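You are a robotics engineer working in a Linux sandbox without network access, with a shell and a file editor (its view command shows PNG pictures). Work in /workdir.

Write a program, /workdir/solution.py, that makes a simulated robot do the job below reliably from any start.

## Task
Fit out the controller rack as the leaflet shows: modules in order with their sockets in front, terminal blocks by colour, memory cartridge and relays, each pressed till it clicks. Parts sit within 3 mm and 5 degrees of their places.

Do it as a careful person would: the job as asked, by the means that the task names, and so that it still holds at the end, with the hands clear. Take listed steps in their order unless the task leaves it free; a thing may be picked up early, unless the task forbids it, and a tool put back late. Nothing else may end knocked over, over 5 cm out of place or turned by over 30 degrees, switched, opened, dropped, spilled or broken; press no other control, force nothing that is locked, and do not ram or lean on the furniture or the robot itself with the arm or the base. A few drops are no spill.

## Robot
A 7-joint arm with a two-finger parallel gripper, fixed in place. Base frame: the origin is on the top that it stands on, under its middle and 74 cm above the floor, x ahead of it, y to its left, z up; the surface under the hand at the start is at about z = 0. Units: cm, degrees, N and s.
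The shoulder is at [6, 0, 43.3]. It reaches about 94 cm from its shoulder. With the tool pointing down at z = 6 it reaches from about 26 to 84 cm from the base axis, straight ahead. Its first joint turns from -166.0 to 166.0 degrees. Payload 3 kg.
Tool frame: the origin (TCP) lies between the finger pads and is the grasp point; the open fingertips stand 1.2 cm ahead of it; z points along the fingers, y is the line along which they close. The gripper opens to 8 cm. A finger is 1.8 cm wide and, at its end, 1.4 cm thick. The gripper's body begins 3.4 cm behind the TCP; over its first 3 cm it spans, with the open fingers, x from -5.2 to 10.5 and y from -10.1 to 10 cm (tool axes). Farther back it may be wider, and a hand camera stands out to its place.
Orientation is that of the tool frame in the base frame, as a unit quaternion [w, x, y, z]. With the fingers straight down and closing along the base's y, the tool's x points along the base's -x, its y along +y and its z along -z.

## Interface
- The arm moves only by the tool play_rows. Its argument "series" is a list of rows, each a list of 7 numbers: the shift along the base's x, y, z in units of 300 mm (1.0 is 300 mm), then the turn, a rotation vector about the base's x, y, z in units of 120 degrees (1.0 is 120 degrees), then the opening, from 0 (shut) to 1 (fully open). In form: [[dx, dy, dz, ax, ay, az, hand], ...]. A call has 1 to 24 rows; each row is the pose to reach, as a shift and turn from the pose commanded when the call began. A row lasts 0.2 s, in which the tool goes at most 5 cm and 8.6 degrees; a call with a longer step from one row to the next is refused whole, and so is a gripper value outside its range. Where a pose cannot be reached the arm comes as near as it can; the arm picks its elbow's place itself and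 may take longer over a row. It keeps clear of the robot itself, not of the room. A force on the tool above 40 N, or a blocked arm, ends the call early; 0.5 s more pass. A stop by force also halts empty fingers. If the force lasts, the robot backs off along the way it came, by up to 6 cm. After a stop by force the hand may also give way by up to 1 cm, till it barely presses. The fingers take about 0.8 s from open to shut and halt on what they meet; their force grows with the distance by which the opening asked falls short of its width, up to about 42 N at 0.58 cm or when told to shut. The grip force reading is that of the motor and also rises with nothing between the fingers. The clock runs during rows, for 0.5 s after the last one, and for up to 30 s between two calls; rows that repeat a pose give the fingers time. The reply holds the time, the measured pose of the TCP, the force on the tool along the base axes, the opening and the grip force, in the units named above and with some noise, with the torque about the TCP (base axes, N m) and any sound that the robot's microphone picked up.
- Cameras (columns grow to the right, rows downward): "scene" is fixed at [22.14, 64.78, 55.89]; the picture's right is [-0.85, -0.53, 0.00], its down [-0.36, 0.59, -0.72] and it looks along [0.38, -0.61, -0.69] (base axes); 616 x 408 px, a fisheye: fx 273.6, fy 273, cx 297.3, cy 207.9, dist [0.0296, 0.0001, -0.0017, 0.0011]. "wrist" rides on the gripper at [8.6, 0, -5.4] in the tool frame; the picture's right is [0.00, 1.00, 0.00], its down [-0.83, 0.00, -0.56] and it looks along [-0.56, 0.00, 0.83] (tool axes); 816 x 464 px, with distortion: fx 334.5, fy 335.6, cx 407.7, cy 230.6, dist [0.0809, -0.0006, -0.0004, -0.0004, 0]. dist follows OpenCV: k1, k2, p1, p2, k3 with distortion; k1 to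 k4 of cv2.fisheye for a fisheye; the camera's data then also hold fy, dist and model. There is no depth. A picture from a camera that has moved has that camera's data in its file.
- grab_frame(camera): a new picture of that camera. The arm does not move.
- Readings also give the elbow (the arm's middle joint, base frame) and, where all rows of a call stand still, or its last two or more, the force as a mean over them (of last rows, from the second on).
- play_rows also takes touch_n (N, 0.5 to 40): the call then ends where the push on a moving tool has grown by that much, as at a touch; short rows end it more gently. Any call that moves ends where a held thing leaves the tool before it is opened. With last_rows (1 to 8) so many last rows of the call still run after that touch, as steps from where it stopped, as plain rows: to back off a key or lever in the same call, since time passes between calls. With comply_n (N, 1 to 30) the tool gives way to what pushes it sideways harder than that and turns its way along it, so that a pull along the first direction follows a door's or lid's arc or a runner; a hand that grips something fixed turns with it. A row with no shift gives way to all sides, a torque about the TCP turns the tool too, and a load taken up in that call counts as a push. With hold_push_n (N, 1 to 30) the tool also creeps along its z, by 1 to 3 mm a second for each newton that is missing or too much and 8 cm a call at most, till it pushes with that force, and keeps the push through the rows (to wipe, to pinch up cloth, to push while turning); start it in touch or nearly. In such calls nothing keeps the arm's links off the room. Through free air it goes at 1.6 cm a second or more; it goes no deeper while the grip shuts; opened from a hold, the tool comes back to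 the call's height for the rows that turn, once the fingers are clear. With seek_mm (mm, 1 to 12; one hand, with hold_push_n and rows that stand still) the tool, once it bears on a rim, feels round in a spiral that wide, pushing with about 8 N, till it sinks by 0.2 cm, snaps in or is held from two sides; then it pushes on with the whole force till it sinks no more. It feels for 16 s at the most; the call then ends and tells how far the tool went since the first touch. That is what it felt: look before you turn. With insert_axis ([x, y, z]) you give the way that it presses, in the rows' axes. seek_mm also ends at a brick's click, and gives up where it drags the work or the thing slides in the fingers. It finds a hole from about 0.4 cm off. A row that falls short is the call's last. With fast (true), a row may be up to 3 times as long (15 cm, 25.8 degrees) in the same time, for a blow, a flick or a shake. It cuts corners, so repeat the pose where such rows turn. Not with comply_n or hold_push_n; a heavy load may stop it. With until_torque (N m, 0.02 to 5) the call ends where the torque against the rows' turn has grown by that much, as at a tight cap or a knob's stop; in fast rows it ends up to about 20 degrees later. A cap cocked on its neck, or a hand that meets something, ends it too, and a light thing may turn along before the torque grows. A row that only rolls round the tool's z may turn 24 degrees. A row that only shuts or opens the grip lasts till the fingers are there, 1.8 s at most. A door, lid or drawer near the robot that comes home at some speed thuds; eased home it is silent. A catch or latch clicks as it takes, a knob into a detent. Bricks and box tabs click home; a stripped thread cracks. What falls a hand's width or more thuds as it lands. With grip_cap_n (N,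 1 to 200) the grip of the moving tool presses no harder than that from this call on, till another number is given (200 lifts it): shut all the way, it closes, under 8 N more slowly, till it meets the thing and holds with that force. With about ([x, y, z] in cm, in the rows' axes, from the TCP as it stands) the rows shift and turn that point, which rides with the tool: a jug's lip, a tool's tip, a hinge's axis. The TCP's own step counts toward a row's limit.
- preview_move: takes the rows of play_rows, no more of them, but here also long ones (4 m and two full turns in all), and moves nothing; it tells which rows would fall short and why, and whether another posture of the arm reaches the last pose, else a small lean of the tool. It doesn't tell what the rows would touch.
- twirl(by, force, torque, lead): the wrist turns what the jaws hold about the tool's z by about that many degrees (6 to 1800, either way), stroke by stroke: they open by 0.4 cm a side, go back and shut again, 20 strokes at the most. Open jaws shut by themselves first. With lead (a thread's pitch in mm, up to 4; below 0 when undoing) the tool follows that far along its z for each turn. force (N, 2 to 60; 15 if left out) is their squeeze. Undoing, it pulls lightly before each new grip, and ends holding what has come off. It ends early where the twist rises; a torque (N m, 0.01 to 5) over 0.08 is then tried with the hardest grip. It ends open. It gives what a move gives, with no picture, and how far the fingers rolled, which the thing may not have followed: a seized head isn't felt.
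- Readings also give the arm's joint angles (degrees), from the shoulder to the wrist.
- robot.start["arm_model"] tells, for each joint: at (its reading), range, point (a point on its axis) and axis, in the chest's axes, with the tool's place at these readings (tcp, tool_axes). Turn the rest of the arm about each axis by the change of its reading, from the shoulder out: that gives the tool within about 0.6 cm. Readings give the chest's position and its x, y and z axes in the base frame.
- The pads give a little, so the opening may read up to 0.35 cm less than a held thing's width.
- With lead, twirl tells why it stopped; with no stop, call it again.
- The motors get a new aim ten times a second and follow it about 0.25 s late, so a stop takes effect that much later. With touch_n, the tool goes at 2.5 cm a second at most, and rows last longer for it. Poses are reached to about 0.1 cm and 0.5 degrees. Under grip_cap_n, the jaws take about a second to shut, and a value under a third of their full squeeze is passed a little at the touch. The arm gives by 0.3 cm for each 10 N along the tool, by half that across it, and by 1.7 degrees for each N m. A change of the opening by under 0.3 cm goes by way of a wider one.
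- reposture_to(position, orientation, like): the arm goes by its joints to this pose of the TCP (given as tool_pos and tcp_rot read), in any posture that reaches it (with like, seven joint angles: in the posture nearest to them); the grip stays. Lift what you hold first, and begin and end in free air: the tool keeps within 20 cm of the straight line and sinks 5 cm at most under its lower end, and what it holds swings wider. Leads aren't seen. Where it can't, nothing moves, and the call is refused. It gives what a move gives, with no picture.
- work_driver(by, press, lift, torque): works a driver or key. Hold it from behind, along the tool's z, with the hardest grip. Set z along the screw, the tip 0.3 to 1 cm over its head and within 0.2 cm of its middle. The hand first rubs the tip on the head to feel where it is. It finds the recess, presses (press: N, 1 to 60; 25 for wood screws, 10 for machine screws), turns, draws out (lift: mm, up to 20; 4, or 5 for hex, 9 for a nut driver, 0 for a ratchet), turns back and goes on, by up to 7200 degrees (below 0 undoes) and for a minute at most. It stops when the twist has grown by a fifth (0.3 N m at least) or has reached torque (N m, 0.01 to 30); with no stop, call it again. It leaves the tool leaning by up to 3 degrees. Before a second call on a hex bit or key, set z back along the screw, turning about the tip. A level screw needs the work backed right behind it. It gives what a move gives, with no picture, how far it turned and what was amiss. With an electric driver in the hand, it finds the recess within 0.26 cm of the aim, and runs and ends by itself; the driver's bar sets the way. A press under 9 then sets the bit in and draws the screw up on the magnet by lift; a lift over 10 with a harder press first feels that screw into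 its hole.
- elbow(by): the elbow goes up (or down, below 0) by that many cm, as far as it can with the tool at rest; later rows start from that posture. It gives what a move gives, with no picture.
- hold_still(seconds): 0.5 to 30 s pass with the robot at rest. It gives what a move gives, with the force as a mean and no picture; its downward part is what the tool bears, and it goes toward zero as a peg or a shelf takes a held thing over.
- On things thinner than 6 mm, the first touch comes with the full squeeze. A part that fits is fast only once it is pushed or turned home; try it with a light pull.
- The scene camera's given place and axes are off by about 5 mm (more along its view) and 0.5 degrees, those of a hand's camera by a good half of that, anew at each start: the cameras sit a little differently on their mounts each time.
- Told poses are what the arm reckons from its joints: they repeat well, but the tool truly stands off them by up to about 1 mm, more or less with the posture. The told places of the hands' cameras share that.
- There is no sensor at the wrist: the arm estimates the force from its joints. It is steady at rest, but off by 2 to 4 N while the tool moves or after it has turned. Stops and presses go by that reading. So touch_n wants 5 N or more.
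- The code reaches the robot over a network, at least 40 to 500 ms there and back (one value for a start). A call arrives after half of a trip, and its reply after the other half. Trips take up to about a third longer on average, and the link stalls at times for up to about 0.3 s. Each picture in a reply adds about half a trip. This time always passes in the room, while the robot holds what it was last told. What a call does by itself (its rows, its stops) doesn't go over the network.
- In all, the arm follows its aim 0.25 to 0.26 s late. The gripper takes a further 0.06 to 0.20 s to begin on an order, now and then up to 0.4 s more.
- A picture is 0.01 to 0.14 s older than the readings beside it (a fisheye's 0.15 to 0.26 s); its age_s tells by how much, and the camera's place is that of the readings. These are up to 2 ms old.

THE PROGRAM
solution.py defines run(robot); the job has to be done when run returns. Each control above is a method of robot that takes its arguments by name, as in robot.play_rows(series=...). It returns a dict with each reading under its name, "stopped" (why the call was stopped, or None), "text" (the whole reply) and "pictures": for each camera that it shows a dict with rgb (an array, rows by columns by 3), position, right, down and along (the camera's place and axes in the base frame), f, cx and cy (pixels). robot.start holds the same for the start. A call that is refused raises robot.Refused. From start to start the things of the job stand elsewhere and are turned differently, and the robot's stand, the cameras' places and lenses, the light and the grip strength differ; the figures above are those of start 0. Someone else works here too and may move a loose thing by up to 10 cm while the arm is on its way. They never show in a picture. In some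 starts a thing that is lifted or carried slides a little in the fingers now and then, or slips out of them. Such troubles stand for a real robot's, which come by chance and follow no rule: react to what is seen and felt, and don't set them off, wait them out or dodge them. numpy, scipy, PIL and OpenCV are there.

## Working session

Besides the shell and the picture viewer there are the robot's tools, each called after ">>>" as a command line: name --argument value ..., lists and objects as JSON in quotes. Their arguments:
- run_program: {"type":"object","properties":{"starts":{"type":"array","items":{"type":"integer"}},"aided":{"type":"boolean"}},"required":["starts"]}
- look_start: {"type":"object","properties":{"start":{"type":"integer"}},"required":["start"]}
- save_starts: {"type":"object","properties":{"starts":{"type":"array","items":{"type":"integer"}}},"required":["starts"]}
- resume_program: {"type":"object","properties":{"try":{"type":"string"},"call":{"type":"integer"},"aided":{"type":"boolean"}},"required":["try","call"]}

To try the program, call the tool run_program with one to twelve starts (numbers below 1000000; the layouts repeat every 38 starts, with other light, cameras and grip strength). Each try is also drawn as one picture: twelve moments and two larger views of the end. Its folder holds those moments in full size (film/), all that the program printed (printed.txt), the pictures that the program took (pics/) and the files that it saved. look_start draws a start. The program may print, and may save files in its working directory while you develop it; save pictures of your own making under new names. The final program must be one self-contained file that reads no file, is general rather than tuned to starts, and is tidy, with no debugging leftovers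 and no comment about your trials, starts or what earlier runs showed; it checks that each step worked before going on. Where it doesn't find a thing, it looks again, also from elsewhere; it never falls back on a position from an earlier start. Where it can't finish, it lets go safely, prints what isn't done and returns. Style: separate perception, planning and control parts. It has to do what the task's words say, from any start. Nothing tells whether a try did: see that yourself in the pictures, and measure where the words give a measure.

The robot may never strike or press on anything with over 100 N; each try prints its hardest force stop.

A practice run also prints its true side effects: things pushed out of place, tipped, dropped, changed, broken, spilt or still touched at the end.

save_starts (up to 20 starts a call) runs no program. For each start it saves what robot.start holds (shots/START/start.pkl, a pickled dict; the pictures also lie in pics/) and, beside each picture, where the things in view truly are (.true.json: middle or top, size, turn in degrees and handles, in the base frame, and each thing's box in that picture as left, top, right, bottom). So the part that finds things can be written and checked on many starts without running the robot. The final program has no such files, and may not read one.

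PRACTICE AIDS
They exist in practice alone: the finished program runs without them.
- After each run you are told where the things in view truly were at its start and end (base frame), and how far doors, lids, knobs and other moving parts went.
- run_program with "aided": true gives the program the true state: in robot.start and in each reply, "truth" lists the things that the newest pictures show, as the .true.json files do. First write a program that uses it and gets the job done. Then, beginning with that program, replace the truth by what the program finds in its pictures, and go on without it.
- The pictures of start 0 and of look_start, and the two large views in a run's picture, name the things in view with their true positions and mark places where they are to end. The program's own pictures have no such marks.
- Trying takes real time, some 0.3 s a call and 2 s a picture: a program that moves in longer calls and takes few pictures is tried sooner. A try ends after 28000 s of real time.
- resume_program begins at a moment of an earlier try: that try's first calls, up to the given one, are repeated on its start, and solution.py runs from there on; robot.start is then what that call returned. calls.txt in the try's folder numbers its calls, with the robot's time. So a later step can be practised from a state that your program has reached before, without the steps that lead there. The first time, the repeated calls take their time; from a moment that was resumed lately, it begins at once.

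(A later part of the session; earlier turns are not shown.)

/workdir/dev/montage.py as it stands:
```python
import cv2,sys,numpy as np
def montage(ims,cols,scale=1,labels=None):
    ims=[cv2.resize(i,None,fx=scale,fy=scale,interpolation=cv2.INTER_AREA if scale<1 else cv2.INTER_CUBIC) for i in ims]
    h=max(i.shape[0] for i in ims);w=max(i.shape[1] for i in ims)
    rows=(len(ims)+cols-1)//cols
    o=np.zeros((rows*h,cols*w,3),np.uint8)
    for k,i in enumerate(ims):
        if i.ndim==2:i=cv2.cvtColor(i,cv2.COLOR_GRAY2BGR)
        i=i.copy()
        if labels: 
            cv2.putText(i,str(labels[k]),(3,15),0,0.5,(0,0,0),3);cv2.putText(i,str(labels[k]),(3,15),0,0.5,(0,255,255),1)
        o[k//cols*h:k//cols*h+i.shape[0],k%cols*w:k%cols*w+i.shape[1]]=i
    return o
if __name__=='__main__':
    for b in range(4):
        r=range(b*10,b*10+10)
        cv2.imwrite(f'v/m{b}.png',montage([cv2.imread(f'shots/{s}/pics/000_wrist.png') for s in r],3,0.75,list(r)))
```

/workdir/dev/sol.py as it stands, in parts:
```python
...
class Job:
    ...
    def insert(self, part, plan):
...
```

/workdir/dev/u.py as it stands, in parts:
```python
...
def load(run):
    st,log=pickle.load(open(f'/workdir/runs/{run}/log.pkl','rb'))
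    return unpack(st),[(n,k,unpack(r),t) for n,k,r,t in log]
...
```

```bash
cd /workdir; grep -v '^record\|^look' runs/009_start7/debug.txt | sed 's/: the force on the tool changed.*/ touch]/' | cut -c1-150 | sed -n '151,200p'; grep -c down runs/009_start7/debug.txt;  grep '  down' runs/009_start7/debug.txt | tail -75 | head -30| tr -s ' ' | tr '\n' ';'; grep -B3 -A6 'not confirmed' runs/009_start7/debug.txt | head -12 | cut -c1-150; grep 'record mem' runs/009_start7/debug.txt
python3 - <<'EOF'
import sys;sys.path.insert(0,'dev')
from u import *
st,log=pickle.load(open('runs/009_start7/log.pkl','rb'))
import collections
d=collections.defaultdict(list);tp=0
for n,k,r,t in log[:370]:
    key=n+('_touch' if 'touch_n' in k else '')+('_1' if len(k.get('series',[]))==1 else '')
    ts=r.get('time_s',tp) if isinstance(r,dict) else tp
    d[key].append((t,ts-tp));tp=ts
for k,v in d.items(): print(k,len(v),np.sum(v,0),np.mean(v,0))
EOF
```

```text
   push [0.03 0.01 0.11] [-0.1  1.6  5.1] 1
   ease [-0.   -0.02  0.11] [1.4 2.4 1.9]
plan relay K1 4.0 True [-0.08  0.    3.69] [0. 1. 0.] [ 0.28  0.   -0.96] 3.8 [ -7.  34.   4. 147. -37. -15.  -8.]
plan relay K1 3.6 True [-0.08  0.    3.99] [0. 1. 0.] [ 0.28  0.   -0.96] 3.2399999999999998 [ -8.  33.   5. 147. -39. -14.  -7.]
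   at [ 0.01 -0.06  0.08]
   grip 2.73 2.8 [-0.01 -0.05  0.06] [ 0.9  -0.72 -0.86]
deliver relay K1 3.0 True [47.29 13.36 12.86] [ -0.  26.   5. 151. -42. -12.   2.]
  in hand 1.60 [-0.02 -0.01  0.  ] [-0.04  0.7   0.01]
  rack 0.90 [-0.02  0.   -0.01]
  in hand 1.59 [-0.04 -0.01  0.06] [-0.01  0.06 -0.  ]
  rack 0.92 [-0.01  0.02 -0.02]
   [399 play_rows: stopped in row 6 touch]
   down [-0.02  0.05  0.44] [0.3 1.2 2.2] 0
   push [-0.01  0.06  0.44] [1.7 2.1 4.2] 0
   push [0.   0.05 0.43] [-0.2  1.7 11.6] 0
   push [0.   0.04 0.31] [-1.   1.3 15.2] 0
deliver relay K1 3.1 True [47.22 13.32 12.91] [  1.  26.   4. 151. -42. -13.   1.]
  in hand 1.69 [-0.03  0.01 -0.  ] [-0.01  0.75  0.02]
  rack 0.89 [-0.04  0.01  0.01]
  in hand 1.61 [ 0.04 -0.   -0.04] [-0.    0.    0.02]
  rack 0.91 [-0.04 -0.   -0.01]
   [420 play_rows: stopped in row 6 touch]
   down [-0.05 -0.07  0.5 ] [0.1 1.2 3. ] 0
   push [-0.03 -0.06  0.5 ] [-2.1 -0.4  5.8] 0
   push [-0.03 -0.06  0.47] [-3.2 -0.5 10.4] 0
   push [-0.03 -0.07  0.36] [-4.1 -1.2 14.8] 0
deliver relay K1 3.2 True [47.24 13.33 12.87] [  1.  26.   4. 152. -40. -15.  -1.]
  in hand 1.64 [-0.04  0.    0.03] [0.01 0.44 0.  ]
  rack 0.90 [-0.02  0.01  0.  ]
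  in hand 1.60 [-0. -0. -0.] [-0.01 -0.05  0.  ]
  rack 0.91 [-0.02  0.03  0.  ]
   [441 play_rows: stopped in row 6 touch]
   down [-0.03  0.    0.41] [ 0.3 -0.9  0.5] 0
   push [-0.03  0.    0.41] [-1.  -1.1  6.3] 0
   push [-0.03  0.    0.37] [-2.5 -1.5 11.2] 0
   push [-0.02  0.    0.32] [-2.9 -2.  13.6] 0
deliver relay K1 10.8 False [41.68 33.02  6.28] [ 12.  43.  17. 136. -40.  -7. -26.]
  in hand 1.70 [ 0.08  0.01 -0.  ] [ 0.03 -1.53  0.  ]
   set [0.03 0.03 0.  ] [0.6 2.3 0.3]
plan relay K1 1.8 True [0.08 0.   3.69] [0. 1. 0.] [-0.28  0.   -0.96] 3.8 [ 48.  35.  -2. 125. -19.  33. -27.]
plan relay K1 1.6 True [0.08 0.   3.69] [0. 1. 0.] [-0.28  0.   -0.96] 3.8 [ 48.  35.  -2. 125. -19.  33. -27.]
   at [-0.03 -0.06 -0.01]
   grip 2.75 2.8 [-0.03 -0.06 -0.02] [-1.05 -0.93  1.29]
deliver relay K1 1.4 True [47.36 13.43 12.48] [   1.   27.    4.  151.  -40.  -13. -179.]
  in hand 1.46 [-0.04 -0.    0.03] [ 0.12 -0.42 -0.01]
  rack 0.83 [-0.1   0.   -0.02]
  in hand 1.63 [-0.01  0.    0.01] [0.   1.41 0.  ]
  rack 0.63 [-0.13 -0.01 -0.04]
   [481 play_rows: stopped in row 6 touch]
   down [-0.01 -0.06  0.5 ] [-0.1  2.3  3. ] 0
110
 down [-0.01 0.04 0.52] [ 0.3 -1. 0.4] 0; down [-0.04 -0.03 0.49] [ 1. -1.8 -0.4] 0; down [-0.04 -0.03 0.47] [-0.2 -0.2 3.5] 0; down [-0.01 -0.02 0.43] [-1.3 0.6 0.5] 0; down [-0. -0.04 0.4 ] [-0.4 0.9 -0.8] 0; down [ 0.01 -0.01 0.46] [-0.2 0.8 1.9] 0; down [-0.03 -0.05 0.48] [ 0.2 -0.5 2. ] 0; down [-0.06 -0.06 0.47] [-0.6 -0.7 0.6] 0; down [-0.05 -0.03 0.49] [-1.4 0.8 0.3] 0; down [-0.02 -0.02 0.45] [0.1 0.1 1.3] 0; down [-0.02 -0.07 0.47] [-0.4 -2.5 0.7] 0; down [-0.04 -0.04 0.49] [-1.3 1.3 2.4] 0; down [-0.02 0.03 0.44] [-0.6 2.3 1.8] 0; down [-0.05 -0.06 0.45] [-1.7 0.2 -1.3] 0; down [-0.05 -0.05 0.46] [ 0.1 -0.1 -1.2] 0; down [-0.03 -0.02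 0.42] [0.6 0.9 3. ] 0; down [-0.02 -0.05 0.42] [-1.4 0.3 2.7] 0; down [-0.06 -0.05 0.41] [ 0.2 -0.2 -2.6] 0; down [-0.06 -0.06 0.47] [-1.2 0.4 -0.9] 0; down [-0.04 -0.03 0.42] [-1. -0.4 -0.6] 0; down [-0.03 -0.05 0.47] [ 0.4 -1.2 -0.1] 0; down [-0.02 -0.01 0.46] [-0.4 0.7 2.5] 0; down [-0.01 -0.01 0.43] [ 0.5 -0.2 0.9] 0; down [-0. -0. 0.41] [-0.5 0.8 -0.9] 0; down [-0.01 -0. 0.44] [ 0.1 -1.1 -1. ] 0; down [-0.02 0. 0.42] [-1.2 0.1 0.8] 0; down [-0.03 -0.04 0.49] [-2. -1.1 0.9] 0; down [-0.06 -0.03 0.46] [-1. -0.2 1.6] 0; down [-0.06 -0.05 0.49] [1. 0. 1.7] 0; down [-0.07 -0.01 0.42] [ 0.4 0.4 -1.6] 0;   push [0.06 0.04 0.01] [1.  0.7 3.9] 1
plan memory cartridge 2.0 True [-0.04  0.    2.6 ] [0. 1. 0.] [ 0.14  0.   -0.99] 2.2 [ -22.   64.    0.   68.    4.   55. -157.]
look 270 [ 73.46 -25.81   8.12]
not confirmed memory cartridge
look 275 [ 71.33 -24.22  21.4 ]
look 278 [ 76.15 -27.97  28.99]
look 282 [66.49 32.07 27.13]
record memory cartridge 1.42 41 [60.89 12.49  1.36] [ 0.  0. 99.]
plan memory cartridge 2.6 True [-0.08  0.    2.59] [ 0. -1.  0.] [ 0.28  0.   -0.96] 2.2 [  7.  41.   3. 118.  34.  25.  59.]
look 286 [61.12 10.87  7.98]
record memory cartridge 1.26 837 [ 72.84 -25.23   1.36] [ -0.   0. 133.]
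record memory cartridge 1.42 41 [60.89 12.49  1.36] [ 0.  0. 99.]
reposture_to 51 [ 89.027 118.5  ] [1.746 2.324]
hold_still 39 [36.878 45.3  ] [0.946 1.162]
grab_frame 39 [50.747  0.   ] [1.301 0.   ]
play_rows_1 155 [157.415 172.   ] [1.016 1.11 ]
play_rows_touch 40 [79.168 93.   ] [1.979 2.325]
play_rows 42 [60.198 61.2  ] [1.433 1.457]
play_rows_touch_1 4 [4.468 3.4  ] [1.117 0.85 ]
```

```bash
cd /workdir && ls && ls dev src && wc -l src/* && cat src/a_models.py
```

```text
dev
pics
runs
shots
solution.py
src
start0
v
dev:
basic.py
build.sh
col.py
fixed.pkl
g2.py
geofit.py
hand.py
layouts.py
montage.py
racks.pkl
racks0.pkl
rec.py
sol.py
t1.py
t2.py
t3.py
t4.py
t5.py
t6.py
t7.py
t8.py
t9.py
u.py

src:
a_models.py
b_perception.py
c_planning.py
d_control.py
e_job.py
  289 src/a_models.py
  538 src/b_perception.py
  378 src/c_planning.py
   93 src/d_control.py
  269 src/e_job.py
 1567 total
"""Fits out the controller rack: modules, terminal blocks, memory cartridge and relays.

Sections: geometry, models, perception, planning, control, the job.
Lengths are in cm and angles in degrees. A pose is a 4x4 matrix, in the base frame unless named otherwise.
"""
import copy
import functools
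import itertools
from typing import NamedTuple

import cv2
import numpy as np
from scipy.optimize import least_squares
from scipy.spatial.transform import Rotation

# ======================================================================================
# Geometry
# ======================================================================================

X, Y, Z = np.eye(3)
CORNER_SIGNS = np.array(list(itertools.product((-1.0, 1.0), repeat=3)))


def turn(vector):
    """Rotation matrix of a rotation vector."""
    return Rotation.from_rotvec(vector, degrees=True).as_matrix()


def turn_vector(rotation):
    return Rotation.from_matrix(rotation).as_rotvec(degrees=True)


def make_pose(rotation=np.eye(3), position=(0, 0, 0)):
    """A pose, or a stack of poses where a stack of rotations or positions is given."""
    pose = np.zeros((*np.broadcast_shapes(np.shape(rotation)[:-2], np.shape(position)[:-1]), 4, 4))
    pose[..., :3, :3], pose[..., :3, 3], pose[..., 3, 3] = rotation, position, 1
    return pose


def shifted(pose, offset):
    """The pose moved along the base axes."""
    return make_pose(pose[..., :3, :3], pose[..., :3, 3] + offset)


def invert(pose):
    return make_pose(pose[:3, :3].T, -pose[:3, :3].T @ pose[:3, 3])


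def apply(pose, points):
    return np.asarray(points, float) @ pose[:3, :3].T + pose[:3, 3]


def length(vectors):
    return np.linalg.norm(vectors, axis=-1)


def unit(vectors):
    return vectors / (length(vectors)[..., None] + 1e-12)


def angle_between(a, b):
    return np.degrees(np.arccos(np.clip((a * b).sum(-1), -1, 1)))


def pose_gap(a, b, point=(0, 0, 0)):
    """Distance (at a point given in their own frame) and angle between two poses."""
    return length(apply(a, point) - apply(b, point)), length(turn_vector(a[:3, :3] @ b[:3, :3].T))


def levelled(pose):
    """The pose set upright on the table."""
    return make_pose(turn(Z * np.degrees(np.arctan2(pose[1, 0], pose[0, 0]))), pose[:3, 3] * (1, 1, 0))


def ramp(value, zero, one):
    return np.clip((value - zero) / (one - zero), 0, 1)


HALF_TURN = make_pose(turn(Z * 180))
BOTH_ENDS = np.array([np.eye(4), HALF_TURN])


# ======================================================================================
# Models
# ======================================================================================

RED, ORANGE, YELLOW, GREEN, BLUE, LIGHT, DARK, BLACK, SHADE, TABLE, ANY = range(11)
PRINT_THICKNESS = 0.06


def box(x, y, z, tone=ANY, rounding=0.0):
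    """A box of one tone; each extent is a (from, to) pair or a half width about zero."""
    spans = np.array([(-e, e) if np.isscalar(e) else sorted(e) for e in (x, y, z)], float)
    return spans.mean(1), (spans[:, 1] - spans[:, 0]) / 2, tone, rounding


class Shape:
    """Boxes in a common frame. The first is the body; very thin ones stand for prints and openings."""

    def __init__(self, boxes):
        self.boxes = list(boxes)
        self.centres, self.halves, self.tones, self.roundings = map(np.array, zip(*self.boxes))
        self.solid = 2 * self.halves.min(1) > PRINT_THICKNESS
        low, high = (self.centres - self.halves).min(0), (self.centres + self.halves).max(0)
        self.middle, self.size, self.radius = (low + high) / 2, high - low, length(high - low) / 2
        self.corners = (self.centres[:, None] + CORNER_SIGNS * self.halves[:, None])[self.solid].reshape(-1, 3)
        self._edges = None

    def trace(self, origin, rays):
        """Distance along each ray to the first box that it hits (inf for none), and that box's tone."""
        inverse = (1 / np.where(abs(rays) < 1e-9, 1e-9, rays)).astype(np.float32)
        enter, leave = np.float32(0), np.float32(np.inf)
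        for axis in range(3):
            middle = (self.centres[:, axis, None] - origin[axis]).astype(np.float32) * inverse[:, axis]
            half = self.halves[:, axis, None].astype(np.float32) * abs(inverse[:, axis])
            enter, leave = np.maximum(enter, middle - half), np.minimum(leave, middle + half)
        depths = np.where(enter < leave, enter, np.inf)
        depth = depths.min(0)
        return depth, np.where(np.isfinite(depth), self.tones[depths.argmin(0)], ANY)

    def edges(self):
        """Short pieces of all edges: middles, half spans, the two faces' normals and the rounding."""
        if self._edges is None:
            pieces = []
            step = np.clip(self.radius / 7, 0.3, 0.8)
            for (centre, half, tone, rounding), solid in zip(self.boxes, self.solid):
                if not solid and tone == ANY:
                    continue
                thin = half.argmin()
                facing = np.eye(3)[thin] * np.sign(centre[thin] - self.centres[0, thin])
                for along, one, other in itertools.product(range(3), (-1, 1), (-1, 1)):
                    first, second = np.eye(3)[along - 1] * one, np.eye(3)[along - 2] * other
                    middle = centre + (first + second) * half
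                    if not solid:
                        if along == thin or (first + second) @ facing < 0:
                            continue
                        first = second = facing
                    reach = half[along] - min(0.12, half[along] / 2)
                    count = max(1, round(2 * reach / step))
                    span = np.eye(3)[along] * reach / count
                    pieces += [(middle + span * (2 * k + 1 - count), span, first, second, rounding)
                               for k in range(count)]
            self._edges = [np.array(column) for column in zip(*pieces)]
        return self._edges

    def resting(self, rotation, place, level):
        """The pose with this rotation that has its middle over `place` and its lowest corner at `level`."""
        middle = rotation @ self.middle
        lowest = (self.corners @ rotation[2]).min()
        return make_pose(rotation, (place[0] - middle[0], place[1] - middle[1], level - lowest))


class Thing:
    """A shape somewhere in the room; the pose is None while its place is unknown."""

    def __init__(self, shape, pose=None):
        self.shape, self.pose = shape, pose

    @property
    def middle(self):
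        return apply(self.pose, self.shape.middle)

    def trace(self, origin, rays):
        depth, tone = np.full(len(rays), np.inf), np.full(len(rays), ANY)
        offset = self.middle - origin
        near = offset @ offset - np.maximum(rays @ offset, 0) ** 2 < self.shape.radius ** 2
        if near.any():
            depth[near], tone[near] = self.shape.trace(apply(invert(self.pose), origin), rays[near] @ self.pose[:3, :3])
        return depth, tone


class Part(Thing):
    """A thing to be fitted. Its frame lies under its middle, and `seat` is where that goes in the rack."""

    def __init__(self, name, shape, seat, reversible, needs=None):
        super().__init__(shape)
        self.name, self.seat, self.reversible, self.needs = name, np.array(seat), reversible, needs
        self.click_force = 6 if reversible else 17  # about what it takes, in N
        self.seated = False
        self.sighting = np.inf  # effective distance from which its pose was measured
        self.seen_in = None
        self.last_place = None

    def lose(self):
        if self.pose is not None:
            self.last_place, self.pose = self.middle * (1, 1, 0), None

    def seats(self, rack_pose):
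        return rack_pose @ make_pose(position=self.seat) @ BOTH_ENDS[:2 if self.reversible else 1]


def module_shape(tone, socket_width, socket_length):
    return Shape([box(1.6, 2.9, (0, 6.2), tone, 0.05),
                  box(1.39, (-0.39, 2.6), (6.19, 6.21), DARK),
                  box(socket_width / 2, (SOCKET_Y - socket_length / 2, SOCKET_Y + socket_length / 2),
                      (6.19, 6.205), SHADE),
                  box(1.3, (-2.91, -2.89), (4.6, 5.4), LIGHT),
                  box(1.1, (-2.91, -2.89), (0.9, 3.7)),
                  box(0.8, (-0.5, 2.3), (-0.005, 0.01), SHADE)])


def block_shape(tone):
    return Shape([box(1.35, 0.75, (0.6, 2.5), tone, 0.12),
                  box(1.09, 0.49, (0, 0.65), tone, 0.04),
                  box(1.1, 0.62, (2.49, 2.505))]
                 + [box((x - 0.16, x + 0.16), 0.16, (2.49, 2.53), ORANGE) for x in (-0.9, -0.3, 0.3, 0.9)])


# The rack's x runs from slot 1 to the relays, and its y from the front to the back.
SLOT_X = -10.4 + 3.4 * np.arange(5)
RELAY_X = (7.0, 11.2)
SOCKET_Y = -1.6
BACKPLANE_TOP, MODULE_TOP = 1.4, 7.6
PLUG_LENGTH = 0.7
RESTING_LEVELS = (0, 0.37, BACKPLANE_TOP, 2.0, MODULE_TOP)

RACK = Shape([box(13.97, 5.17, (0, 0.37), LIGHT, 0.08),
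              box((-12.4, 5.2), (-4.2, 3.4), (0.35, BACKPLANE_TOP), DARK, 0.19)]
             + [box((x - 0.7, x + 0.7), (-0.4, 2.2), (BACKPLANE_TOP, 2.05), DARK, 0.06) for x in SLOT_X]
             + [box((x - 1.385, x + 1.385), 3.18, (0.35, 1.95), DARK) for x in RELAY_X]
             + [box((x - 0.74, x + 0.74), 0.95, (1.94, 1.955), SHADE) for x in RELAY_X])
CARTRIDGE = Shape([box(1.1, 0.6, (0.7, 2.7), BLACK, 0.16),
                   box(0.76, 0.44, (0, 0.75), ANY, 0.04),
                   box(0.8, 0.36, (2.69, 2.715), LIGHT)])
RELAY = Shape([box(1.1, 1.4, (0.95, 4.1), ORANGE, 0.15),
               box(1.1, 1.4, (0.6, 0.97), BLACK, 0.02),
               box(0.72, 0.88, (0, 0.62)),
               box(0.3, 0.6, (4.09, 4.12), LIGHT)])

# The leaflet's frame lies in its leaning sheet, at the middle of the lower edge.
LEAFLET_LEAN = turn(X * 62)
LEAFLET = Shape([box(21, (0, 29.7), (-0.2, 0), LIGHT)])
LEAFLET_FOOT = Shape([box(21, (0, 2), (0, 0.1), LIGHT), box(24, (-3, 0), (0, 0.1), TABLE),
                      box((-24, -21), (0, 1), (0, 0.1), TABLE), box((21, 24), (0, 1), (0, 0.1), TABLE),
                      box(24, (2, 3), (0, 0.1))])
LEAFLET_WITH_STAND = Shape([box(21.4, (-0.3, 30.3), (-1, 0.5)), box(16, (0, 25), (-11, 0)), box(16, (0, 17), (-17, 0))])

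TABLE_TOP = Shape([box(150, 150, (-10, 0))])

# The robot's own stand: mounting plate, column and first link.
ROBOT_STAND = Shape([box((-20, 15), (-12.7, 21.8), (6.5, 10.1)), box(9.5, 9.5, (0, 6.5)), box((-10, 13.5), 8, (10, 50))])


def make_steps():
    """The leaflet's steps in order; the parts of one step may go in any order."""
    layout = (("power supply", RED, "red"), ("processor", LIGHT, None), ("input", BLUE, "blue"),
              ("output", GREEN, "green"), ("safety", YELLOW, "yellow"))
    modules, blocks, cartridges = [], [], []
    for x, (name, tone, colour) in zip(SLOT_X, layout):
        shape = module_shape(tone, 2.27, 1.08) if colour else module_shape(tone, 1.62, 0.96)
        module = Part(f"{name} module", shape, (x, 0, BACKPLANE_TOP), False, modules[-1] if modules else None)
        modules.append(module)
        if colour:
            blocks.append(Part(f"{colour} terminal block", block_shape(tone), (x, SOCKET_Y, MODULE_TOP - 0.6),
                               True, module))
        else:
            cartridges.append(Part("memory cartridge", CARTRIDGE, (x, SOCKET_Y, MODULE_TOP - 0.7), True, module))
    relays = [Part(f"relay K{k + 1}", RELAY, (x, 0, BACKPLANE_TOP), True) for k, x in enumerate(RELAY_X)]
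    return [[module] for module in modules] + [blocks, cartridges, relays]


# The hand in the tool frame, with a little room to spare: body, upper body, bracket, camera, its stalk, wrist.
HAND = Shape([box(2.3, 10.3, (-7, -3.25)), box(3.2, 10.6, (-11.5, -7)), box((-5.3, -2), 1.7, (-10, -4.5)),
              box((7.4, 9.8), 1.7, (-8.5, -4.6)), box((2, 10.7), 1.7, (-10, -5.6)), box(4.7, (-9, 4.7), (-16, -10))])
FINGER = Shape([box(0.9, (0, 1.5), (-0.65, 1.2)), box(1.0, (0.6, 2.1), (-2.0, -0.65)),
                box(1.05, (0.9, 2.65), (-3.4, -2.0))])
FULL_OPENING = 8.0
PAD_AHEAD = 0.3  # from the TCP to the middle of the pads


def finger_poses(tool, opening):
    outward = make_pose(position=np.multiply.outer(opening, Y / 2))
    return [tool @ side @ outward for side in BOTH_ENDS]


UPRIGHT = np.eye(3)
ON_A_SIDE = [turn(X * 90), turn(Y * 90), turn(X * -90), turn(Y * -90)]
UPSIDE_DOWN = turn(X * 180)


def quarter_turns_from_upright(pose):
    return int(round(angle_between(pose[:3, 2], Z) / 90))


def nearest_rest(rotation):
    """The nearest rotation that has one of its axes upright."""
    axis = rotation[:, abs(rotation[2]).argmax()]
    up = axis * np.sign(axis[2])
    return turn(unit(np.cross(up, Z)) * angle_between(up, Z)) @ rotation
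```

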